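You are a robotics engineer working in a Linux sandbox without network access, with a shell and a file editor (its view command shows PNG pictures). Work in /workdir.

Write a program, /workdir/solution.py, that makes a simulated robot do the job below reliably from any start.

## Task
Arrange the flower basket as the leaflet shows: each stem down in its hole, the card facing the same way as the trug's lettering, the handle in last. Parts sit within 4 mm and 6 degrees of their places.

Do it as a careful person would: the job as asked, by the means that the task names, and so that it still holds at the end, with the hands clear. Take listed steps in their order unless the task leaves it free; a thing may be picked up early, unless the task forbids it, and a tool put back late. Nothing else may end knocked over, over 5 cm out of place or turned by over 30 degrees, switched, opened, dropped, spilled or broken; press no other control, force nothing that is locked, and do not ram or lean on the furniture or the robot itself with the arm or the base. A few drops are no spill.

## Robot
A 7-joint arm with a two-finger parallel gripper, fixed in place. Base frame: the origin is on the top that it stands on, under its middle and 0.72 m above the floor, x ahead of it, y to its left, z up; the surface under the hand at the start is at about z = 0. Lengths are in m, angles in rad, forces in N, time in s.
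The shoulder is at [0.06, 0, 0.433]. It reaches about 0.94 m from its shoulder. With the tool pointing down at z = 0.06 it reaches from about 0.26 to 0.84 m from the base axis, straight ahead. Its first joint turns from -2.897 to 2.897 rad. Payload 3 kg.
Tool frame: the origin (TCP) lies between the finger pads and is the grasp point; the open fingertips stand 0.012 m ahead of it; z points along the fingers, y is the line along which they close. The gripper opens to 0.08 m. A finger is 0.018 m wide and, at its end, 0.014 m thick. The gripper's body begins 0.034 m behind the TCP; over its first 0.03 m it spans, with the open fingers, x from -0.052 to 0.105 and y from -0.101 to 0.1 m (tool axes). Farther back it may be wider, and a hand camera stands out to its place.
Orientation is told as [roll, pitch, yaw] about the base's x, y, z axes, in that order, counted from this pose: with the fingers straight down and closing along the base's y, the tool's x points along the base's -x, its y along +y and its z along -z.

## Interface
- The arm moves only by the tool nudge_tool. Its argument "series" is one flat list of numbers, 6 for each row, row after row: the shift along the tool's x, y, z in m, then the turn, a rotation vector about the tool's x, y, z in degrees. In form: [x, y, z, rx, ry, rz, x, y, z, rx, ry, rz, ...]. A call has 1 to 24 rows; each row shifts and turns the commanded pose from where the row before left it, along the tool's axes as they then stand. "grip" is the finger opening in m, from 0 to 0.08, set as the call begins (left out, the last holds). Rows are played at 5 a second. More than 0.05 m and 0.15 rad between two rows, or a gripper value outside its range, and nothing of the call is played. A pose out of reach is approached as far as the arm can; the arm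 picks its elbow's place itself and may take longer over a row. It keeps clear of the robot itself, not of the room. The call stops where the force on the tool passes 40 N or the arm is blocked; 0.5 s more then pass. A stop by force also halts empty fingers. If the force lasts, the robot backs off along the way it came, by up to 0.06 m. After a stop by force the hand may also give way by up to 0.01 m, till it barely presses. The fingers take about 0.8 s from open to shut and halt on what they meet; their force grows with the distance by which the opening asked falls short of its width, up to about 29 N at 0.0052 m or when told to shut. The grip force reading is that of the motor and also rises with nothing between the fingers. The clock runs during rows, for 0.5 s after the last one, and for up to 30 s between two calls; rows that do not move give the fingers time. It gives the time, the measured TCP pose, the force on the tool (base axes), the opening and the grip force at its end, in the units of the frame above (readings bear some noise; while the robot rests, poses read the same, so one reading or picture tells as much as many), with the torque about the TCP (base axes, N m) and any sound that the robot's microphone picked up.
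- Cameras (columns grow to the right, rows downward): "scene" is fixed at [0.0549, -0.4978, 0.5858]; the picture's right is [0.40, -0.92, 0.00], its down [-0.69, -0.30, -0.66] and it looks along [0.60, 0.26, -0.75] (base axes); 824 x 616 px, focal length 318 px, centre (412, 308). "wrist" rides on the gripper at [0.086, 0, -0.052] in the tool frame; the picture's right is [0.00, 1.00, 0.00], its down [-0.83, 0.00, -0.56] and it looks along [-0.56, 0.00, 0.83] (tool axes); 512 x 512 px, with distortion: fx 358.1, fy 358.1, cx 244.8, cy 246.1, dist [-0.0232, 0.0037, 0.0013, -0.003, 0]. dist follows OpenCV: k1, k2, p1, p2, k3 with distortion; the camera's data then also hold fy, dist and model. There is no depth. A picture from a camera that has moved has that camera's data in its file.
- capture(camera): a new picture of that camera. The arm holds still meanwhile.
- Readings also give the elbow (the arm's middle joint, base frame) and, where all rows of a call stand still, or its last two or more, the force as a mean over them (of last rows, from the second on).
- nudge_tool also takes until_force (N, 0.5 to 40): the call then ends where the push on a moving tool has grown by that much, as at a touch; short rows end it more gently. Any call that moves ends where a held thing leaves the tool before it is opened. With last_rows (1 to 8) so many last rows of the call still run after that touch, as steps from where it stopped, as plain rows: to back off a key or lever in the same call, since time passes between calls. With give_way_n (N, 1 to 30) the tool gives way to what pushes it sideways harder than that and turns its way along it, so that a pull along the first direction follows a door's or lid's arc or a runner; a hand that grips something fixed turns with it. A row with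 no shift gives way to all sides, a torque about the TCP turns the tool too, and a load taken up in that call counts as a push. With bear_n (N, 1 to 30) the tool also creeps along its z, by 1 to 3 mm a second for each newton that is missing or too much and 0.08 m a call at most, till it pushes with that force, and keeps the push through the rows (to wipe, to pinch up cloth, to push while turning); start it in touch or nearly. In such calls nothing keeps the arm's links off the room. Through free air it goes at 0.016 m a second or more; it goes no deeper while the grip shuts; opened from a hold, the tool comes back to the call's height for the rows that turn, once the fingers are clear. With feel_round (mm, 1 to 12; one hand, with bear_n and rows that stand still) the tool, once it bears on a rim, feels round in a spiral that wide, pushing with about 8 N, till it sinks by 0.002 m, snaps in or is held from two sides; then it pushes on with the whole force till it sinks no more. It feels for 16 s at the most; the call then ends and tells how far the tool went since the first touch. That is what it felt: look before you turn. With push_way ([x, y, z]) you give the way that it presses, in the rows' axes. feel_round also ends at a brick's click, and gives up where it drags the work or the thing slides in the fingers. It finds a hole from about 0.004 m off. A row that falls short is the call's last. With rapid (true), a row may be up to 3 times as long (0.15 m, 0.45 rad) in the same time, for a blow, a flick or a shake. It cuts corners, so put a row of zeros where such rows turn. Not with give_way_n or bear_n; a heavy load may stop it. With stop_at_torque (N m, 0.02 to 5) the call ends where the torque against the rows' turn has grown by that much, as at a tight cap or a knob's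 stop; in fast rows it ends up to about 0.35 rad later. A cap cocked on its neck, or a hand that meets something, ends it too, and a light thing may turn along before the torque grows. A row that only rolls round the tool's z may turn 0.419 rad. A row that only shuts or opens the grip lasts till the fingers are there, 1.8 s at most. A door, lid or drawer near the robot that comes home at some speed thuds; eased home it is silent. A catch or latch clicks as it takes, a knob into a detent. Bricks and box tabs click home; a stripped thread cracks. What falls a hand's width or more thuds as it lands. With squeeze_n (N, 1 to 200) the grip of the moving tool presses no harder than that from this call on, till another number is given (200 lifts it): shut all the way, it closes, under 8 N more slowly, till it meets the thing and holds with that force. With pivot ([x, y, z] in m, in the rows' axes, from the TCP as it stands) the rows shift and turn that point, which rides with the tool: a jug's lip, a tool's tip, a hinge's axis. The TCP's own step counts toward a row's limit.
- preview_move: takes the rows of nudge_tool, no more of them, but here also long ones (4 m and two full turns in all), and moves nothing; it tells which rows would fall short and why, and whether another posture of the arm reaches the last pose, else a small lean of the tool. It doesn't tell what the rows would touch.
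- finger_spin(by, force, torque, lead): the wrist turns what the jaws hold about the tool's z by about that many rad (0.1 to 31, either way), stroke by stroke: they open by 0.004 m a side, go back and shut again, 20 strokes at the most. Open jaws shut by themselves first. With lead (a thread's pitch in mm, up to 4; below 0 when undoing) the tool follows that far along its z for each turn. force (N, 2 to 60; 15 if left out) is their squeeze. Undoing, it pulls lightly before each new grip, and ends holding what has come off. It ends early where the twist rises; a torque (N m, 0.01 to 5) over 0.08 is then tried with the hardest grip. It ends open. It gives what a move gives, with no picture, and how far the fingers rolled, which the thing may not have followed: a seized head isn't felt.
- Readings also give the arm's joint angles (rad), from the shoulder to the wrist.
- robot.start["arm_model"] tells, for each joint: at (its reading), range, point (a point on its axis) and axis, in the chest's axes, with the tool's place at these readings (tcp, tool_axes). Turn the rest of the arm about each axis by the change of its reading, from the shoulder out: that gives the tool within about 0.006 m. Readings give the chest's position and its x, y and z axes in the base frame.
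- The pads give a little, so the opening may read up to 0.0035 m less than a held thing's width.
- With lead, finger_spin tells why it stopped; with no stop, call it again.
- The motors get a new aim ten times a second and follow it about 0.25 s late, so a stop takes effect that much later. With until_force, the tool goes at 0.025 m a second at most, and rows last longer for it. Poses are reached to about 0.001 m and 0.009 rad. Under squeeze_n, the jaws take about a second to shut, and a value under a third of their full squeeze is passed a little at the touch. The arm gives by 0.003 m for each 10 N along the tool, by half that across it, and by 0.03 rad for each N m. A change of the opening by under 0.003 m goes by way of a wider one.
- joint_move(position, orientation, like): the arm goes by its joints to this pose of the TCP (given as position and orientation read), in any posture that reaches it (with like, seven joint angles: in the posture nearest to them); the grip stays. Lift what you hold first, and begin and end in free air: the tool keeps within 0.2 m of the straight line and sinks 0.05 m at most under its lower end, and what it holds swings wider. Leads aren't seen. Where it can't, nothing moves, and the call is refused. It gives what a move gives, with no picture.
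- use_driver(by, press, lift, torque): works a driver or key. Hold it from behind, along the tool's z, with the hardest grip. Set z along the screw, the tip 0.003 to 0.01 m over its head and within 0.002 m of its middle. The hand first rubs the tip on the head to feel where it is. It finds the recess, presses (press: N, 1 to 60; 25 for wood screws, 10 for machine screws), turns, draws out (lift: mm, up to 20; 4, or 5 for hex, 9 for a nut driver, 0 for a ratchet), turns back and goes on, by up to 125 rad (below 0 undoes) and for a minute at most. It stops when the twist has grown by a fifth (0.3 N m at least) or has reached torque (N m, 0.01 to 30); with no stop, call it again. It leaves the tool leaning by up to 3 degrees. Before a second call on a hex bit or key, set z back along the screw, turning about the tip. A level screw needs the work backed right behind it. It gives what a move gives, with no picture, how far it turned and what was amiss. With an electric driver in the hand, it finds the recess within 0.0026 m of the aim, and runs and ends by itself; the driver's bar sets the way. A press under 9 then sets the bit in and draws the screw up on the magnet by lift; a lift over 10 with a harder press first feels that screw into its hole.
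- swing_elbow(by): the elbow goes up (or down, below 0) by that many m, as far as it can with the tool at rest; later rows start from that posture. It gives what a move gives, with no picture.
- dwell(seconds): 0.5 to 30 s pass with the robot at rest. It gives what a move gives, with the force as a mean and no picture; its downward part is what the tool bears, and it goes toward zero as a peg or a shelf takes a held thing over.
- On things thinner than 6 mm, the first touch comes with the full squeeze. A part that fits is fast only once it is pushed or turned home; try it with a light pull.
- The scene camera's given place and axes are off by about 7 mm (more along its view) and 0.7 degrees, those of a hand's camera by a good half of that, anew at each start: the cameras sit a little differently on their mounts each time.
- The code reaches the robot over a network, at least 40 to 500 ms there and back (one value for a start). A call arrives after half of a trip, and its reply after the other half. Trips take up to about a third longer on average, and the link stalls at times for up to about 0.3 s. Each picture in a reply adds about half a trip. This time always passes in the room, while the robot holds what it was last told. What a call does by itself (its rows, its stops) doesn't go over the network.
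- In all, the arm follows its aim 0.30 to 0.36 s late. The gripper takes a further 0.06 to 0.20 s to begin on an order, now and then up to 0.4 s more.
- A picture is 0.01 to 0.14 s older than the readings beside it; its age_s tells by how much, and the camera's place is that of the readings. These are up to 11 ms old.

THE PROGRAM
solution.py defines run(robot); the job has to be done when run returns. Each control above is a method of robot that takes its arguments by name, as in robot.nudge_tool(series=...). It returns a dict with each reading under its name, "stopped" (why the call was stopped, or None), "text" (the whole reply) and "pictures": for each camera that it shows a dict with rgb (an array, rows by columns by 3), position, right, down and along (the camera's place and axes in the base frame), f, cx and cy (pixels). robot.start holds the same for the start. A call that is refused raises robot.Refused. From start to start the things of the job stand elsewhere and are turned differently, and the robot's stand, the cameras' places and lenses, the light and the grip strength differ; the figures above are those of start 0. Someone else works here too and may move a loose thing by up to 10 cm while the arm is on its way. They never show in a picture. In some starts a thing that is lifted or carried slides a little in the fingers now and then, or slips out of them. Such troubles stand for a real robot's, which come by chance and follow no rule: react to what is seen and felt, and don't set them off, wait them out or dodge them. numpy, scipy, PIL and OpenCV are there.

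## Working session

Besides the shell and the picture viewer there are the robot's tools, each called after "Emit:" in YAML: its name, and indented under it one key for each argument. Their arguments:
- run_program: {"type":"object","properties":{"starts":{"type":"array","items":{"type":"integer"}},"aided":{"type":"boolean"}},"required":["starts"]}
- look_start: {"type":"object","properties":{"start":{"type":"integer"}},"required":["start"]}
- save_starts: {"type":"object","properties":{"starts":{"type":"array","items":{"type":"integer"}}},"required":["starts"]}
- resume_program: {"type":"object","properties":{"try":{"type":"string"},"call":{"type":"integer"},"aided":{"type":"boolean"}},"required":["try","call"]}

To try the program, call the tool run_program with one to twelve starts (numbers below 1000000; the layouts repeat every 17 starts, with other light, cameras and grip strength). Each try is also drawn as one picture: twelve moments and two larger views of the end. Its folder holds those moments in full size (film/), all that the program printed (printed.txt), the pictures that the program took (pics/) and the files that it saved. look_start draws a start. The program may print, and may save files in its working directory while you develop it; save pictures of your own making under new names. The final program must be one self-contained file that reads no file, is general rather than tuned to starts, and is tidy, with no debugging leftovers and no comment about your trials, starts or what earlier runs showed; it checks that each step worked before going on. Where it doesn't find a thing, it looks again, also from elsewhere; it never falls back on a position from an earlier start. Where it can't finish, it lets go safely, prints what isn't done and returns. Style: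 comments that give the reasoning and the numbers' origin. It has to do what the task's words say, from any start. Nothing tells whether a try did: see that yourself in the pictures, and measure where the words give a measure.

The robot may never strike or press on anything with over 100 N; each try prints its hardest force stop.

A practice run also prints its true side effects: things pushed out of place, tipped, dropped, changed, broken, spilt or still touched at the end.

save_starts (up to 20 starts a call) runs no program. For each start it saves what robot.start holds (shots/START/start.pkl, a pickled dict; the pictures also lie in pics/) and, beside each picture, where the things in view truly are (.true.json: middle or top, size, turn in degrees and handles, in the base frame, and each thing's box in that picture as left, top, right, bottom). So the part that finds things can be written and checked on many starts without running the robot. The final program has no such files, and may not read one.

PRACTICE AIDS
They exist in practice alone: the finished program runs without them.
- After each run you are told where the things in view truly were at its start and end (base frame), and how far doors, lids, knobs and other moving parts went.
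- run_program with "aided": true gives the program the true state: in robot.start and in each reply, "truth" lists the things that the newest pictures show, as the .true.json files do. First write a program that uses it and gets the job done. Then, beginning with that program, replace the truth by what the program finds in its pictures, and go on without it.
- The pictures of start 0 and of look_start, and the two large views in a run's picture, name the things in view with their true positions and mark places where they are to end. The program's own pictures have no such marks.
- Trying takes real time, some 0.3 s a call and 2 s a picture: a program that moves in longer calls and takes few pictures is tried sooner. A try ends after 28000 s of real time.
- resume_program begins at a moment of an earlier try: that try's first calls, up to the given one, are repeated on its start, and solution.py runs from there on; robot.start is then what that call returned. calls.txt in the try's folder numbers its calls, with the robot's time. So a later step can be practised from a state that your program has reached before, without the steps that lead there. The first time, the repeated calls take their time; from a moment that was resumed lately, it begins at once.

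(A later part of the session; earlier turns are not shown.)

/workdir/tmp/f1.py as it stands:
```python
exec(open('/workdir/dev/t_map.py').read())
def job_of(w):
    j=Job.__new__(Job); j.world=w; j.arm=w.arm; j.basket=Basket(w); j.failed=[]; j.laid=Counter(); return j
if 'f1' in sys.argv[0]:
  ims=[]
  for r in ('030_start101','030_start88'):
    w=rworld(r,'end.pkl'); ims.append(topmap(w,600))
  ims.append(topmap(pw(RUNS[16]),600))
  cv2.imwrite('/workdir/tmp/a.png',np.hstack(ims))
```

```bash
cd /workdir; wc -l parts/*; cat parts/95_job*
```

```text
    14 parts/00_head.py
   116 parts/10_geometry.py
   161 parts/20_clearance.py
   454 parts/30_arm.py
   127 parts/40_picture.py
    43 parts/50_table.py
    53 parts/60_look.py
   224 parts/65_things.py
   132 parts/70_fit.py
   172 parts/72_search.py
    47 parts/75_room.py
   410 parts/80_world.py
   113 parts/82_basket.py
   333 parts/85_plan.py
   129 parts/88_gauge.py
   268 parts/90_hand.py
   235 parts/95_job.py
    13 parts/99_run.py
  3044 total


# ---------------------------------------------------------------------------------------------
# The job: which part goes next, and what has to be moved first.
# ---------------------------------------------------------------------------------------------

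EASY = 2.2  # a transfer that costs more is so awkward that laying the part down anew is safer
TRIES = 10  # for each of the leaflet's places
DROP = 0.008  # where the fingers would touch the table first, they let go of a flower this high


def resting(kind, yaw):
    """How a part comes to rest on the table, with its head or its middle over the origin."""
    if kind in FLOWERS:
        return lying(kind, np.zeros(3), yaw, tip_floor=None if kind in ROSES else 0)
    on_back = pose((0, -kind.anchor[1][2], WRAP if kind is HANDLE else STEM), spin((-np.pi / 2, 0, 0)))
    return flat_pose(0, 0, yaw) @ (np.eye(4) if kind is BRICK else on_back)


def any_side_up(kind, frame):
    """A resting part's frame, with those in which it has rolled about its own z."""
    return frame @ pose(rotation=yaws(180)) if kind is CARD else twins(kind, frame)


def usual_hold(kind):
    """The hold that a part at rest on the table is best taken with."""
    if kind in FLOWERS:
        return hold_at(np.mean(kind.drum[:2]) * UP, 0, 2 * kind.drum[2] + 0.016, 0, lean=45)
    return {BRICK: HOLDS[BRICK][0], CARD: OVER_FLAT_CARD[0], HANDLE: hold_at(BAR_Z * UP, 0, 0.04, 0, roll=90)}[kind]


class Job:
    def __init__(self, robot):
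        self.arm = Arm(robot)
        self.eyes = Eyes(robot, self.arm)
        self.world = World(self.arm, self.eyes)
        self.basket, self.hand = Basket(self.world), Hand(self.arm, self.eyes, self.world)
        self.laid = Counter()  # how often each part has been laid down anew
        self.lost = Counter()  # how often the part for each slot has had to be searched for
        self.failed = []       # the tool's poses in the picks that went wrong

    # -- Choosing ------------------------------------------------------------------------------

    def grips(self, thing, rough):
        """The grips of a thing. One failure may be chance; with more, grips like it cost much more."""
        pairs = grips(thing, rough)
        tools, counts = np.reshape([tool for _, tool in pairs], (-1, 4, 4)), np.zeros(len(pairs))
        for failed in self.failed * bool(pairs):
            length, angle = gap_between(failed, tools)
            counts += (length < 0.03) & (angle < 0.3)
        return [(hold._replace(cost=hold.cost + 0.3 * count ** 2), tool) for (hold, tool), count in zip(pairs, counts)]

    def transfer(self, thing, slot, vary=False):
        """The cost, the hold and the pick that bring a thing straight to a slot, or None."""
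        obstacles, pairs = self.world.obstacles(thing), self.grips(thing, rough=False)
        if vary and pairs:
            pairs = varied(thing, pairs, obstacles)
        return pairs and best_transfer(self.arm, thing, pairs, *self.basket.goals(slot), obstacles,
                                       lambda hold: unseen_tip(hold) * (thing.kind in STEMS))

    def any_pick(self, thing, obstacles, to_lay=False):
        """A hold and a pick, however rough, that get a thing off its place, or None; if asked,
        one in which the hand stays over the table as it lays the thing down."""
        pairs = self.grips(thing, rough=True)
        if to_lay:
            frames = any_side_up(thing.kind, shifted(resting(thing.kind, 0), (0.5, 0, DROP)))
            pairs = [(hold, tool) for hold, tool in pairs if workable(frames @ hold.tool, 0.001).any()]
        found = list(itertools.islice(picks(self.arm, thing, pairs, obstacles), 1)) if pairs else []
        if pairs and (not found or to_lay and found[0][1].cost > EASY):
            found += itertools.islice(picks(self.arm, thing, varied(thing, pairs, obstacles), obstacles), 1)
        aside = [] if found or thing.upright else off_centre(pairs)
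        if aside:
            found += itertools.islice(picks(self.arm, thing, varied(thing, aside, obstacles), obstacles), 1)
        return min(found, key=lambda each: each[1].cost, default=None)

    def resting_places(self, kind, avoid=()):
        """Frames in which a part can be laid on free table and be taken again with a good hold,
        and their costs. Only the table between the base and the things is sure to be there."""
        world, axes = self.world, self.world.one(LEAFLET).frame
        known = carry(inverse(axes), np.vstack([np.zeros(3)] + [thing.points for thing in world.things]))
        low, high = known.min(0)[:2] + 0.02, known.max(0)[:2] - 0.02
        spots = carry(axes, lattice(*(np.arange(a, b, 0.025) for a, b in zip(low, high)), 0))
        obstacles = Obstacles(world.obstacles().shapes + self.basket.to_come())
        around = Obstacles(obstacles.shapes[1:])  # all but the table
        spots = spots[(around.point_gap(spots + 0.01 * UP) > 0.035) & (np.abs(norm(spots) - 0.55) < 0.27)]
        balls = Thing(kind, np.eye(4)).balls(np.eye(4))[::3]
        usual, goals, goal_costs = usual_hold(kind), [], []
        # Each a height, a slant and a cost: a flat thing may be let go aslant, with its tip on the table.
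        releases = [(0.001, 0, 0), (DROP, 0, 1)] + [(0.001, 0.5, 2), (0.001, 1, 4)] * (kind in STANDS)
        # The hold decides which headings the arm can serve, so each heading offers its best places.
        for yaw in np.arange(12) * np.pi / 6:
            frames = shifted(resting(kind, yaw), spots)
            tips = carry(inverse(axes), frames[:, :3, 3])[:, :2]
            frames = frames[((tips > low) & (tips < high)).all(1)]
            tools, free = frames @ usual.tool, around.load_gap(frames, balls)
            gaps = np.minimum(*(around.hand_gap(backed(tools, by), hand_boxes(usual.opening)) for by in (0, BACK_OFF)))
            costs = 15 * (0.06 - free) + 20 * np.maximum(0.03 - gaps, 0)
            costs[(free < 0.015) | (gaps < 0.008)] = np.inf
            for place in avoid:
                costs += 10 * np.maximum(0.3 - norm((frames[:, :3, 3] - place)[:, :2]), 0)
            own = cheapest(costs)[:75:3]
            costs = costs[own] + (self.arm.reachable(tools[own], obstacles, effort=0)[1] if len(own) else 0)
            for best, (height, slant, extra) in itertools.product(cheapest(costs)[:4], releases):
                frame = shifted(frames[own[best]], height * UP) @ pose(rotation=spin((slant, 0, 0)))
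                goals += list(any_side_up(kind, frame))
                goal_costs += [costs[best] + extra] * (len(goals) - len(goal_costs))
        return np.reshape(goals, (-1, 4, 4)), np.array(goal_costs)

    # -- Doing ---------------------------------------------------------------------------------

    @contextlib.contextmanager
    def holding(self, thing, hold, move):
        """Picks a thing up; the pick counts as failed unless all that follows it goes well."""
        self.failed.append(move.stops[1])
        self.hand.pick(thing, hold, move)
        yield
        self.failed.pop()

    def lay_anew(self, thing, avoid=(), depth=0):
        """Moves a part to free table, and before it a flower that is in its way; tells whether it could."""
        found = self.any_pick(thing, self.world.obstacles(thing), to_lay=True)
        if found:
            note("LAY ANEW", thing, nm(found[0]), found[1].cost)
            with self.holding(thing, *found):
                self.hand.put_down(*self.resting_places(thing.kind, avoid))
            self.laid[thing] += 1
            return True
        return depth < 2 and self.make_way(thing, avoid, depth)

    def make_way(self, thing, avoid=(), depth=0):
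        """Moves the nearest flower without which a thing can be picked up; tells whether it could.
        The card comes before all flowers, so for its sake they even leave the basket again."""
        movable = self.world.all_of(*FLOWERS) if thing.kind is CARD else self.basket.loose(*FLOWERS)
        near = sorted((other for other in movable if other is not thing and norm(other.middle - thing.middle) < 0.3),
                      key=lambda other: norm(other.middle - thing.middle))
        for group in [[other] for other in near[:4]] + [near]:
            if group and self.any_pick(thing, self.world.obstacles(thing, *group)):
                return any(self.lay_anew(other, (*avoid, thing.middle), depth + 1) for other in group)
        return False

    def save_hemmed_in(self):
        """Moves the flowers that the growing basket would put out of reach."""
        world, basket = self.world, self.basket
        for thing in basket.loose(*FLOWERS):
            if not self.laid[thing] and Obstacles([world.one(TRUG).shape()]).point_gap(thing.points).min() < 0.2:
                last = [slot for slot in STEPS if slot.kind is thing.kind][-1]
                now = world.obstacles(thing)
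                if not self.any_pick(thing, Obstacles(now.shapes + basket.to_come(last))) and self.any_pick(thing, now):
                    self.lay_anew(thing)

    def try_to_fill(self, slot, loose):
        """Fills a slot with one of some parts, or does one thing that brings that nearer; tells
        whether there was such a thing to do. A fallen card or handle may have to be stood up first."""
        goals = [slot] + STANDS.get(slot.kind, []) * (not loose[0].upright)
        for goal, vary in itertools.product(goals, (False, True)):
            plans = [(*plan, thing) for thing in loose for plan in [self.transfer(thing, goal, vary)] if plan]
            cost, hold, pick, thing = min(plans, key=lambda plan: plan[0], default=(np.inf, None, None, None))
            note("PLAN", goal.name, cost, thing, hold and nm(hold), self.world.tight)
            awkward = cost > EASY if slot.kind in FLOWERS else goal is goals[-1] and vary and not plans
            if awkward and not (thing and self.laid[thing]) \
                    and any(self.lay_anew(each) for each in sorted(loose, key=self.laid.__getitem__)):
                return True
            if plans:
                with self.holding(thing, hold, pick):
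                    self.hand.set_in(self.basket, goal)
                self.basket.inspect(thing)
                return True
        return any(self.make_way(thing) for thing in loose)

    def advance(self, slot):
        world, loose = self.world, self.basket.loose(slot.kind)
        if not loose:
            self.lost[slot] += 1
            if self.lost[slot] > 2:
                raise Trouble(f"no {slot.kind.name} can be found")
            raise Mishap(f"no {slot.kind.name} was found", world.one(TRUG).anchor)
        try:
            if not self.try_to_fill(slot, loose):
                world.tight = True
                if not self.try_to_fill(slot, loose):
                    raise Mishap(f"the {slot.kind.name} is out of the hand's reach", loose[0].anchor)
        finally:
            world.tight = False

    def empty_hand(self):
        """Puts back what a mishap has left in the hand: standing if it can, else on the table."""
        self.hand.keep()
        thing = self.world.held
        for stand in STANDS.get(thing and thing.kind, [])[::-1]:
            try:
                return self.hand.set_in(self.basket, stand)
            except Mishap:
                if not self.world.held:
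                    raise
        if self.world.held:
            back, (goals, costs) = twins(thing.kind, thing.frame), self.resting_places(thing.kind)
            self.hand.put_down(np.concatenate([goals, back]), np.append(costs, [10] * len(back)))

    def build(self):
        """Takes the leaflet's steps in their order; a part that has come out again goes back first."""
        tries, checked, places, begun = Counter(), None, (), False
        while True:
            try:
                for place in places:
                    self.world.review(place)
                places, undone = (), self.basket.undone()
                tries[tuple(undone[:1])] += 1
                if max(tries.values()) > TRIES:
                    raise Trouble("a step failed too often")
                self.empty_hand()
                if not begun:
                    self.save_hemmed_in()
                    begun = True
                # The whole basket is checked after each row, and again at the end.
                if (not undone or undone[0] in (STEPS[6], STEPS[-1])) and checked != undone:
                    checked = undone
                    self.basket.inspect(*[self.basket.filling(each) for each in STEPS if each not in undone])
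                elif undone:
                    self.advance(undone[0])
                else:
                    return
            except Mishap as mishap:
                print(f"Trying again: {mishap}.")
                note("MISHAP", mishap)
                places = mishap.places

    def finish(self):
        """Leaves the hand empty and clear of everything."""
        for _ in range(2):
            with contextlib.suppress(Mishap, Trouble):
                self.empty_hand()
        if self.world.held:  # with no better place for it, it goes down till it touches
            self.arm.shift(-self.arm.lowest(self.arm.aim) * UP, step=0.005, until_force=TOUCH)
            self.hand.let_go(self.arm.tool @ inverse(self.hand.grasp))
        self.arm.withdraw(self.world.obstacles(), 0.25)
```

```bash
cd /workdir; cat parts/85_plan*; cat tmp/f4.py
```

```text
# ---------------------------------------------------------------------------------------------
# Holds: the ways in which the fingers can take each kind of thing.
# ---------------------------------------------------------------------------------------------

# In the thing's frame: the tool, and the point that is gripped. Then the width between the shut
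# fingers, the opening to come with, and a cost for how much less sure this hold is than the
# best. A rough hold serves only to move a thing aside. Last, the squeeze to take it with.
Hold = namedtuple("Hold", "tool point width opening cost rough squeeze", defaults=(FULL,))


def backed(tools, by):
    return tools @ pose((0, 0, -by))


def hold_at(point, width, opening, cost, lean=0, roll=0, turn=0, depth=0.0, rough=False):
    """A hold on a point that lies depth ahead of the TCP. From above and closing along y, the
    tool is turned about z, rolled about x and then leans about its own y (degrees); a positive
    lean lowers the camera. The pads end 12 mm ahead of the TCP, so depth costs more and more."""
    turn, roll, lean = np.radians((turn, roll, lean))
    rotation = spin(turn * UP) @ spin((roll, 0, 0)) @ spin((0, -lean, 0)) @ TOOL_DOWN
    return Hold(backed(pose(point, rotation), depth), np.array(point, float), width, opening,
                cost + 8000 * depth ** 2, rough)


def flower_holds(kind, stems, tips):
    """Across the head; across the stem at some heights, and roughly at some near the tip; and,
    where the hand only fits along the stem, on the head's rim with the last 12 mm of the fingers."""
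    low, high, radius = kind.drum
    head, holds = (0, 0, (low + high) / 2), []
    depths = (0, 0.004, 0.008) + {LAVENDER: (0.011,), DAISY: (0.016,), SUNFLOWER: (0.016,)}.get(kind, ())
    for lean, side in itertools.product((0, 20, 35, 45, 55, 65, 75, 90, 105, 120, 135), (1, -1)):
        holds += [hold_at(head, 2 * radius, 2 * radius + spare, 0.004 * lean + 35 * (0.016 - spare),
                          side * lean, depth=depth, rough=lean > 90 or depth > 0.012)
                  for depth in depths for spare in (0.016, 0.008)]
        holds += [hold_at((0, 0, z), 2 * STEM, opening, 0.2 + 0.004 * lean + 35 * (0.02 - opening),
                          side * lean, depth=depth, rough=lean > 105 or z in tips)
                  for z in (stems + tips) * (lean > 50) for depth in (0.003, 0.008) for opening in (0.02, 0.012)]
    # A hard squeeze would pop a rim out. On a rose's small one the fingers meet the calyx too.
    low, cost = (low - 0.008, 2.6) if kind in ROSES else (low, 1.6)
    return holds + [hold_at((0, 0, (low + high) / 2), high - low, high - low + spare,
                            cost - 8000 * radius ** 2 + 35 * (0.016 - spare),
                            roll=roll, depth=radius, rough=True)._replace(squeeze=2 * GENTLE)
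                    for roll in (90, -90) for spare in (0.016, 0.008) if kind is not LAVENDER]


def brick_holds():
    """Across its top edge, as the trug's sides come up to 20 mm under that; roughly, farther down."""
    return [hold_at((x, 0, z), 0.054, opening, 12 * abs(x) + 0.01 * abs(lean) + 30 * (OPEN - opening),
                    lean, depth=depth, rough=z < 0.05)
            for x in (0, -0.025, 0.025, -0.05, 0.05, -0.07, 0.07)
            for z, depth in ((0.054, 0), (0.054, 0.007), (0.046, 0))
            for lean in (0, -12, 12, -24, 24, -36, 36, -50, 50) for opening in (OPEN, 0.066)]


def card_holds():
    """By its edges or by its faces; roughly, where it stands on its head, by the end of its pick."""
    holds = [hold_at((0, -0.0013, 0.066), width, width + 0.018, cost + 0.004 * abs(lean), side * lean,
                     turn=turn + half, depth=depth)
             for width, turn, cost in ((0.04, 90, 0), (0.0026, 0, 0.3)) for half in (0, 180)
             for lean in (0, 9, 16, 25, 35, 45, 60, 75) for side in (1, -1) for depth in (0, 0.006, 0.011)]
    return holds + [hold_at((0, 0, 0.014), 2 * STEM, 0.02, 1, side * lean, turn=turn, depth=depth, rough=True)
                    for turn in (90, 270) for lean in (95, 115, 135) for side in (1, -1) for depth in (0.003, 0.009)]


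def handle_holds():
    """On its wrap, which has eight flats: between two of them it would turn in the fingers. From
    45 degrees to one side the camera sees the far leg's tip, which tells best how it hangs.
    Roughly, it may be taken by a leg."""
    holds = [hold_at((0, 0, BAR_Z), 2 * WRAP, 0.04, cost + extra, lean, roll, depth=depth)
             for roll, cost in ((-45, 0), (45, 0), (0, 1.2), (-90, 0.7), (90, 0.7)) for depth in (0, 0.004, 0.008)
             for lean, extra in ((0, 0), (-15, 0.25), (-33, 0.5), (15, 1.5))]
    return holds + [hold_at((x, 0, z), 2 * CANE, 0.03, 0.5 + 10 * (0.125 - z) + 0.01 * abs(lean - 90), side * lean,
                            turn=turn, depth=depth, rough=True)
                    for x in (-LEG_X, LEG_X) for z in (0.125, 0.09) for turn in (90, 270)
                    for lean in (90, 70, 110) for side in (1, -1) for depth in (0.005, 0.009)]


def self_clear(kind, holds):
    """The holds in which only the pads touch the thing."""
    itself = Obstacles([kind.shape])
    return [hold for hold in holds if itself.hand_gap(hold.tool[None], hand_boxes(hold.opening), 0.001) > -0.001]


HOLDS = {kind: self_clear(kind, holds) for kind, holds in {
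    **{rose: flower_holds(rose, (0.034,), (0.014,)) for rose in ROSES},
    DAISY: flower_holds(DAISY, (0.05, 0.072), (0.03,)),
    SUNFLOWER: flower_holds(SUNFLOWER, (0.07, 0.1), (0.04,)), LAVENDER: flower_holds(LAVENDER, (0.07,), ()),
    BRICK: brick_holds(), CARD: card_holds(), HANDLE: handle_holds()}.items()}
# A card that lies flat is too thin to aim at: the fingers stop over its edges and feel for the table.
OVER_FLAT_CARD = [hold_at((0, -0.0013, 0.061), 0.04, 0.056, -6000 * depth ** 2, side * lean, turn=turn, depth=depth)
                  for turn in (90, 270) for lean in (90, 96, 83, 75) for side in (1, -1) for depth in (0.014, 0.017)]
# Roughly, they may also take it between its top and its bottom edge, beside the pick.
OVER_FLAT_CARD += [hold_at((x, -0.0013, 0.06), 0.0285, 0.045, 0.5 - 6000 * depth ** 2, lean, roll, turn, depth, True)
                   for x in (-0.015, 0.015) for lean in (0, -8, 8) for roll in (-90, 90) for turn in (0, 180)
                   for depth in (0.014, 0.017)]


def lies_flat(thing):
    return thing.kind is CARD and abs(thing.frame[2, 1]) > 0.95


def laid_flat(card):
    """The frame of a card that lies flat; pictures tell its slant badly. Face up, it rests on its
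    top edge and on the end of its pick, 0.1 rad aslant."""
    slant = -np.pi / 2 - 0.1 if card.frame[2, 1] < 0 else np.pi / 2
    return pose(card.anchor, spin(yaw_of(card.frame) * UP) @ spin((slant, 0, 0))) @ inverse(pose(CARD.anchor[1]))


def unseen_tip(hold):
    """A cost for holds in which the camera cannot check the tip that is to find a hole: it sees
    from 0 to 69 degrees off the tool's z, and the head hides what lies behind it."""
    eye = carry(hold.tool, (0.086, 0, -0.052))
    x, _, z = -eye @ hold.tool[:3, :3]
    return 0.7 * (not 0.03 < np.arctan2(-x, z) < 1.15 or norm(eye[:2]) < 0.25 * eye[2])


# ---------------------------------------------------------------------------------------------
# Planning: choosing a hold with which a thing can be both picked up and set where it is to go.
# ---------------------------------------------------------------------------------------------

# The tool's poses before, at and after a pick or a setting down, and the posture at the first.
Move = namedtuple("Move", "cost joints stops")
BACK_OFF, HOVER, RELEASE = 0.06, 0.052, 0.009
ROOMY = 0.005  # a gap that costs nothing


def twins(kind, frame):
    """The frames that stand for the same pose of a thing. A flower's begin with y level."""
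    if kind in FLOWERS:
        level, third = across(frame[:3, 2])
        return pose(frame[:3, 3], np.column_stack([-third, level, frame[:3, 2]]) @ yaws(15))
    return frame @ pose(rotation=yaws(360 if kind is CARD else 180))


def narrowest(ways, openings, obstacles, least=0.0):
    """The hand's narrowest gap along each of some ways, up to ROOMY. Once it is under least, the
    rest of a way is left out."""
    gaps, openings = np.full(len(ways[0]), ROOMY), np.broadcast_to(openings, len(ways[0]))
    for opening, way in itertools.product(np.unique(openings), ways):
        left = (gaps > least) & (openings == opening)
        if left.any():
            gaps[left] = np.minimum(gaps[left], obstacles.hand_gap(way[left], hand_boxes(opening), ROOMY))
    return gaps


def tightness(gaps):
    return np.where(gaps > 0, 100 * (ROOMY - gaps), np.inf)


def workable(tools, least=0.0):
    """A quick first test: the shut hand is over the table, the fingers point no more than 20
    degrees upward, and the wrist, 0.21 m behind them, is within the arm's 0.8 m."""
    middles, halves, room = hand_boxes(0.01)
    lowest = tools[:, 2, :3] @ middles.T - np.abs(tools[:, 2, :3]) @ halves.T - room
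    return (tools[:, 2, 3] + lowest.min(1) > least) & (tools[:, 2, 2] < 0.35) \
        & (norm(carry(tools, (0, 0, -0.21)) - (0.06, 0, 0.433)) < 0.795)


def moves(arm, tools, costs, stops_of, obstacles, most):
    """Yields the index and the Move of poses that the arm can work at, the cheaper ones first.
    For an index, stops_of gives the stops with the arm as it is on coming and on going, or None."""
    order = cheapest(costs)[:most]
    for first in range(0, len(order), 40):
        batch = order[first:first + 40]
        joints, strain = arm.reachable(tools[batch], obstacles, effort=0.02)
        for best in cheapest(costs[batch] + strain)[:20]:
            stops, coming, going = stops_of(batch[best])
            if stops is None:
                continue
            before = arm.follows(joints[best], stops[1::-1], obstacles)
            after = None if before is None else arm.follows(before, stops, obstacles)
            if after is not None and any(coming.exits(before, stops[0], obstacles)) \
                    and any(going.exits(after, stops[2], obstacles)):
                yield batch[best], Move(costs[batch[best]] + strain[best], before, stops)


def turned(point, axis, angles):
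    """The motions that turn things about a line."""
    return pose(point, spin(np.multiply.outer(angles, axis))) @ pose(-point)


def grips(thing, rough):
    """Pairs of a hold and the tool's pose for it on a thing where it is, with or without the rough
    ones. Fingers may also come askew, by up to 45 degrees and with a wider opening, at the card's
    faces or, roughly, at a flower that lies. They swing a thin thing into line as they shut. By
    its edges they may tip the card over the 4 degrees of play in its hole, for 2 cm more reach,
    and the brick by up to 30 degrees, which takes the hand's body past the handle or a wall."""
    found, is_flower = [], thing.kind in FLOWERS
    frames = twins(thing.kind, laid_flat(thing) if lies_flat(thing) else thing.frame)
    for hold in OVER_FLAT_CARD if lies_flat(thing) else HOLDS[thing.kind]:
        if hold.rough and not rough:
            continue
        point, thin = carry(thing.frame, hold.point), hold.width < 0.015
        askew = rough and not thing.upright and hold.opening - hold.width < 0.01 if is_flower \
            else thing.kind is CARD and thin
        steps = 2 * askew
        if lies_flat(thing):  # the more the hand leans, the less of the pads reaches down to it
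            hold, steps = hold._replace(cost=hold.cost + 6 * norm((frames[0] @ hold.tool)[:2, 2])), 3 * rough
        for angle in 0.38 * np.arange(-steps, steps + 1):
            wider = (0.022 if hold.width < 0.025 else 0.008) * min(np.tan(abs(angle)), 1)
            own = hold._replace(opening=round(hold.opening + wider, 3), cost=hold.cost + 1.5 * abs(angle))
            tools = turned(point, UP, angle) @ frames @ hold.tool
            for frame, tool in zip(*(each[workable(tools, -0.004)] for each in (frames, tools))):
                found.append((own if thin or not angle else own._replace(tool=inverse(frame) @ tool, rough=True), tool))
        if thing.kind is CARD and thing.upright and not thin:
            tipped = turned(thing.frame[:3, 3] + HOLE_DEPTH / 2 * UP, thing.frame[:3, 1], (-0.07, 0.07))
            tools = tipped @ thing.frame @ hold.tool
            found += [(hold._replace(cost=hold.cost + 1, squeeze=GENTLE), tool) for tool in tools[workable(tools)]]
        for angle in (-0.26, 0.26, -0.52, 0.52) * (thing.kind is BRICK and hold.rough):
            tipped = shifted(turned(point, thing.frame[:3, 0], angle), (0.012 - 0.027 * abs(angle)) * UP)
            tools = tipped @ frames @ hold.tool
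            found += [(hold._replace(cost=hold.cost + 15 * angle ** 2, squeeze=2 * GENTLE), tool) for tool in tools]
    return found


def varied(thing, pairs, obstacles):
    """For a thing in a tight corner: holds that lie between the listed ones, by small random
    changes to those that come nearest to fitting."""
    chance, found = np.random.default_rng(0), []
    tools, openings = np.array([tool for _, tool in pairs]), [hold.opening for hold, _ in pairs]
    gaps = narrowest([tools], openings, obstacles, -1)
    for index in np.argsort([0.003 * hold.cost for hold, _ in pairs] - gaps)[:60]:
        hold, tool = pairs[index]
        is_flower, point = thing.kind in FLOWERS, carry(thing.frame, hold.point)
        for lean, roll, swing, side, depth in chance.uniform(-1, 1, (40, 5)):
            change = turned(carry(inverse(hold.tool), hold.point), (0, 1, 0), 0.13 * lean) \
                @ pose((0.005 * side, 0, 0.002 * depth))
            swung = turned(point, UP, 0.15 * swing * is_flower) \
                @ turned(point, thing.frame[:3, 2], 0.13 * roll * is_flower)
            found.append((hold._replace(tool=hold.tool @ change, cost=hold.cost + 0.2), swung @ tool @ change))
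    return found


def off_centre(pairs):
    """For a thing that lies on the table: rough holds with the hand to one side and wider open. As
    the fingers shut, one of them sweeps the thing to the middle; it must not pass over it."""
    found = []
    for (hold, tool), aside in itertools.product(pairs, (-0.02, -0.01, 0.01, 0.02)):
        if hold.opening + 2 * abs(aside) <= OPEN and abs(aside * tool[2, 1]) < 0.003:
            own = hold._replace(opening=round(hold.opening + 2 * abs(aside), 3), cost=hold.cost + 30 * abs(aside))
            found.append((own, shifted(tool, aside * tool[:3, 1] * (1, 1, 0))))
    return found


def approaches(thing, tools, openings, obstacles):
    """For each pose the direction that the open hand best comes from, and a cost. That is along
    the fingers if it can be; their gap is a slot, so it may also be aslant."""
    itself, costs, comes = Obstacles([thing.shape()]), np.full(len(tools), np.inf), np.zeros((len(tools), 3))
    own = np.flatnonzero(workable(tools))
    own = own[narrowest([tools[own]], openings[own], obstacles) > 0]
    for direction in -np.concatenate([cone(0), cone(0.5, count=8), cone(1.1, count=2)]):
        slant = 0.5 * np.arccos(-direction[2])
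        left = own[costs[own] > slant + 0.3]
        come = tools[left, :3, :3] @ direction
        ways = [shifted(tools[left], by * come) for by in (BACK_OFF, 0.021, 0, 0.007, 0.04, 0.014, 0.029)]
        cost = tightness(narrowest(ways, openings[left], obstacles)) + slant
        clear = np.flatnonzero(cost < costs[left])
        clear = clear[narrowest([way[clear] for way in ways], openings[left[clear]], itself, -0.001) > -0.001]
        costs[left[clear]], comes[left[clear]] = cost[clear], come[clear]
    return comes, costs


def picks(arm, thing, pairs, obstacles, extra=lambda hold: 0):
    """Yields holds with the Move that picks a thing up in them; extra gives each a further cost."""
    holds, tools = [hold for hold, _ in pairs], np.reshape([tool for _, tool in pairs], (-1, 4, 4))
    comes, costs = approaches(thing, tools, np.array([hold.opening for hold in holds]), obstacles)
    costs += 1.5 * np.abs(tools[:, 2, 1]) * (not thing.upright)  # best with both fingers equally low
    for index in np.flatnonzero(np.isfinite(costs)):
        costs[index] += holds[index].cost + extra(holds[index])
    touching = min(obstacles.load_gap(thing.frame[None], thing.balls(thing.frame))[0], 0)

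    def stops_of(index):
        """What stands in a hole leaves straight up, by 5 mm more than the hole is deep; anything
        else may also leave as the hand came. It may not run into more than it touches now."""
        tool, hold = tools[index], holds[index]
        load = Thing(thing.kind, inverse(hold.tool)).balls(np.eye(4))
        in_hole = thing.upright and thing.kind is not BRICK
        for leave in [0.033 * UP] if in_hole else [0.04 * UP, BACK_OFF * comes[index]]:
            way = shifted(tool, np.linspace(0, 1, 5)[:, None] * leave)
            if leave[2] > 0.01 and obstacles.hand_gap(way, hand_boxes(hold.width)).min() > 0 \
                    and obstacles.load_gap(way, load).min() > touching - 0.003:
                return ([shifted(tool, BACK_OFF * comes[index]), tool, way[-1]],
                        arm.holding(hold.opening, NO_BALLS), arm.holding(hold.width, load))
        return None, None, None

    for index, move in moves(arm, tools, costs, stops_of, obstacles, 480):
        yield holds[index], move


def setting(goals, grasp, width, obstacles):
    """The tool's poses that bring a thing held at grasp to each of some goals, and their costs."""
    tools = goals @ grasp
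    costs, own = np.full(len(tools), np.inf), workable(tools)
    if width < 0.005:  # a head that drops on fingers that held its stem is dragged along by them
        own &= (goals[:, 2, 2] < 0.7) | (goals[:, 2, 3] < goals[:, 2, 3].min(initial=1) + 0.001)
    ways = [backed(tools[own], by) for by in (0, 0.015, 0.04)] + [shifted(tools[own], up * UP) for up in (0.02, HOVER)]
    costs[own] = tightness(narrowest(ways, min(width + RELEASE, OPEN), obstacles))
    return tools, costs


def best_setting(arm, kind, goals, costs, grasp, width, obstacles):
    """The Move that sets a thing held at grasp at the best of some goals, or None."""
    tools, tight = setting(goals, grasp, width, obstacles)
    arms = arm.holding(width, Thing(kind, np.eye(4)).balls(grasp)), arm.holding(width + RELEASE, NO_BALLS)

    def stops_of(index):
        return [shifted(tools[index], HOVER * UP), tools[index], backed(tools[index], 0.04)], *arms

    return next((move for _, move in moves(arm, tools, costs + tight, stops_of, obstacles, 120)), None)


def best_transfer(arm, thing, pairs, goals, costs, obstacles, extra):
    """The cost, the hold and the pick that serve best to bring a thing to one of some goals, or
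    None. Of the first three holds that work at both ends it takes the cheapest."""
    rough, settings, found = {}, {}, []

    def at_goal(hold):
        key = hold.tool.tobytes()
        if key not in rough:
            rough[key] = (costs + setting(goals, hold.tool, hold.width, obstacles)[1]).min()
        return rough[key] + extra(hold)

    for hold, pick in itertools.islice(picks(arm, thing, pairs, obstacles, at_goal), 40):
        key = hold.tool.tobytes()
        if key not in settings:
            settings[key] = best_setting(arm, thing.kind, goals, costs, hold.tool, hold.width, obstacles)
            if settings[key]:
                found.append((pick.cost - rough[key] + settings[key].cost, hold, pick))
        if len(found) > 2 or found and pick.cost > found[0][0] + 0.3:
            break
    return min(found, key=lambda each: each[0], default=None)
exec(open('/workdir/tmp/f1.py').read())
exec(open('/workdir/dev/x_run.py').read().split('def _key')[0])
def why(w,th,tool,op):
    m,h,r=hand_boxes(op); out=[]
    for n,s in [('stand',STAND),('table',slab(0)),('walls',w.walls)]+[(t.kind.name,t.shape()) for t in w.things if t is not th]:
        ob=Obstacles([s]); g=[ob.hand_gap(tool[None],(m[i:i+1],h[i:i+1],r[i:i+1]))[0] for i in range(len(m))]
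        if min(g)<0.008: out.append('%s/p%d %.1f'%(n,np.argmin(g),1000*min(g)))
    return out
if 'f4' in sys.argv[0]:
  w=pw(RUNS[6]); job=job_of(w); th=w.one(CARD); arm=w.arm; w.one(BRICK).frame=job.basket.goal(STEPS[0]); ob=w.obstacles(th)
  pairs=job.grips(th,False); tools=np.array([t for _,t in pairs]); op=np.array([h.opening for h,_ in pairs])
  g=narrowest([tools],op,ob,-1); J,c=arm.reachable(tools,ob); comes,ac=approaches(th,tools,op,ob)
  JJ,good=arm.chain.postures(tools,arm.joints)
  for i in np.argsort(-g)[:45]:
    bg=arm.body_gap(JJ[i][good[i]],ob).max() if good[i].any() else None
    print(nm(pairs[i][0]),tools[i][:3,2].round(2),'gap %.1f'%(1000*g[i]),'cost %.1f'%c[i],'appr %.1f'%ac[i],bg and round(1000*bg),why(w,th,tools[i],op[i]))
```

```bash
cd /workdir; cat tmp/f1.py; cat parts/82_basket*; ls runs 2>/dev/null | tail -3; ls
```

```text
exec(open('/workdir/dev/t_map.py').read())
def job_of(w):
    j=Job.__new__(Job); j.world=w; j.arm=w.arm; j.basket=Basket(w); j.failed=[]; j.laid=Counter(); return j
if 'f1' in sys.argv[0]:
  ims=[]
  for r in ('030_start101','030_start88'):
    w=rworld(r,'end.pkl'); ims.append(topmap(w,600))
  ims.append(topmap(pw(RUNS[16]),600))
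  cv2.imwrite('/workdir/tmp/a.png',np.hstack(ims))


# ---------------------------------------------------------------------------------------------
# The basket: the leaflet's steps, and whether they are done.
# ---------------------------------------------------------------------------------------------

# A part's place in the trug's frame; how deep it sits there; how far off the middle it still
# goes in, and how far off it still lands on the chamfer; and the push (N) that tells a landing.
Slot = namedtuple("Slot", "name kind place depth play chamfer push")
STEMS = (CARD, *FLOWERS)


def hole(kind, column, row):
    name = f"{kind.name} in hole {column + 3} of the {'back' if row > 0 else 'front'} row"
    place = (column * HOLE_PITCH, row * HOLE_ROW, TRUG_FLOOR + BRICK_TOP - HOLE_DEPTH)
    # A soft head gives way in the fingers, so that its stem slides in from farther off.
    return Slot(name, kind, place, HOLE_DEPTH, 0.0012 if kind is CARD else 0.0025, 0.0042, 5)


# The leaflet: the brick; red, pink, card, pink, red in front; lavender, daisy, sunflower, daisy,
# lavender behind; the handle. Within a row, what is lower or more hemmed in goes first.
STEPS = (Slot("brick in the trug", BRICK, (0, 0, TRUG_FLOOR), 0.038, 0.0016, 0.0028, 5),
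         hole(CARD, 0, -1), hole(PINK_ROSE, -1, -1), hole(PINK_ROSE, 1, -1),
         hole(RED_ROSE, -2, -1), hole(RED_ROSE, 2, -1),
         hole(DAISY, -1, 1), hole(DAISY, 1, 1), hole(SUNFLOWER, 0, 1),
         hole(LAVENDER, -2, 1), hole(LAVENDER, 2, 1),
         Slot("handle in the trug", HANDLE, (0, 0, HANDLE_SEAT), 0.028, 0.0012, 0.004, 6))
# Where the card and the handle can be stood up to be taken anew.
IN_BLOCK = {kind: Slot(f"{kind.name} in its block", kind, place, HOLE_DEPTH, 0.0012, 0.004, 5)
            for kind, place in HOMES.items()}
STANDS = {CARD: [STEPS[1]._replace(name="card in its hole, facing any way"), IN_BLOCK[CARD]],
          HANDLE: [IN_BLOCK[HANDLE]]}


class Basket:
    def __init__(self, world):
        self.world = world

    def goal(self, slot):
        """A part's frame when it is home. The brick has some play, so its holes go by itself."""
        if slot in IN_BLOCK.values():
            return self.world.home(slot.kind)
        trug = self.world.one(TRUG).frame
        brick = self.filling(STEPS[0]) if slot.kind in STEMS else None
        if not brick:
            return trug @ pose(slot.place)
        frame = brick.frame if brick.frame[:3, 0] @ trug[:3, 0] > 0 else brick.frame @ HALF_TURN
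        return pose(carry(frame, slot.place - TRUG_FLOOR * UP), trug[:3, :3])

    def goals(self, slot):
        """Frames at which the fingers may let go of a part, and their costs. A stem that is 10 mm
        into its hole drops home by itself, which leaves the hand more room; the card could turn."""
        goal = self.goal(slot)
        frames = goal @ pose(rotation=yaws(15)) if slot in STANDS[CARD] else twins(slot.kind, goal)
        shorts = {0: 0, 0.007: 0.15, 0.014: 0.4} if slot.kind in FLOWERS or slot in STANDS[CARD] else {0: 0}
        return (np.concatenate([shifted(frames, short * UP) for short in shorts]),
                np.repeat(list(shorts.values()), len(frames)))

    def filling(self, slot):
        """The thing that is home in a slot, or None. The task allows 4 mm and 6 degrees. A flower
        is judged by its head: in its hole it leans by 4 degrees at most, or 10 mm."""
        goal = self.goal(slot)
        for thing in self.world.all_of(slot.kind):
            if slot.kind in FLOWERS:
                home = thing.upright and norm((thing.anchor - Thing(slot.kind, goal).anchor) * (0.5, 0.5, 1)) < 0.006
            else:
                length, angle = gap_between(thing.frame, twins(slot.kind, goal))
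                home = length[0] < 0.004 and angle.min() < np.radians(5.5)
            if home:
                return thing
        return None

    def undone(self):
        return [slot for slot in STEPS if not self.filling(slot)]

    def loose(self, *kinds):
        home = [self.filling(slot) for slot in STEPS]
        return [thing for thing in self.world.all_of(*kinds) if thing not in home]

    def to_come(self, before=None):
        """The shapes of the parts that are still to be set in, up to a slot."""
        return [Thing(slot.kind, self.goal(slot)).shape()
                for slot in itertools.takewhile(lambda slot: slot is not before, self.undone())]

    def stays(self, pictures):
        """Whether the trug and its brick are where they were; small changes are taken up."""
        world = self.world
        return all(world.stays(thing, pictures) for thing in (world.one(TRUG), self.filling(STEPS[0])) if thing)

    def _measure_turn(self, card):
        """Whatever brushes the card turns it in its hole. Several views tell that to about 1 degree."""
        views, screens = showing(self.world.eyes.pictures, card.anchor, NEAR)[:5], self.world.screens(card)
        guesses = [Thing(CARD, card.frame @ pose(rotation=spin(turn * UP))) for turn in (0, -0.5, 0.5, -1, 1)]
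        fits = [fit_outlines([Fit(guess, views, IN_SOCKET, screens=screens)], REACHES[2:])[0].found - 0.1 * (index > 0)
                for index, guess in enumerate(guesses)]
        note("card turn", guesses[np.argmax(fits)], len(views), *fits)
        if len(views) > 1 and max(fits) > 0.35:
            card.frame = guesses[np.argmax(fits)].frame

    def inspect(self, *things):
        """Looks at parts that have been set in, and measures those that have a way to face."""
        world, place = self.world, self.world.one(TRUG).anchor
        all_views = [world.near_views(thing, 1 if thing.kind in FLOWERS else 2) for thing in things]
        if not self.stays(showing(world.eyes.pictures, place)[:4]):
            raise Mishap("the trug is no longer where it was", place)
        for thing, views in zip(things, all_views):
            if thing.kind is CARD:
                self._measure_turn(thing)
            if not world.stays(thing, views):
                world.things.remove(thing)
                raise Mishap(f"the {thing.kind.name} is not in its place", thing.anchor)
            if thing.kind is CARD and len(things) == 1:  # later the flowers hide its print
                tell_front(thing, views, world.screens(thing))
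032_start111
032_start112
032_start113
dev
parts
pics
runs
shots
solution.py
start0
tmp
```

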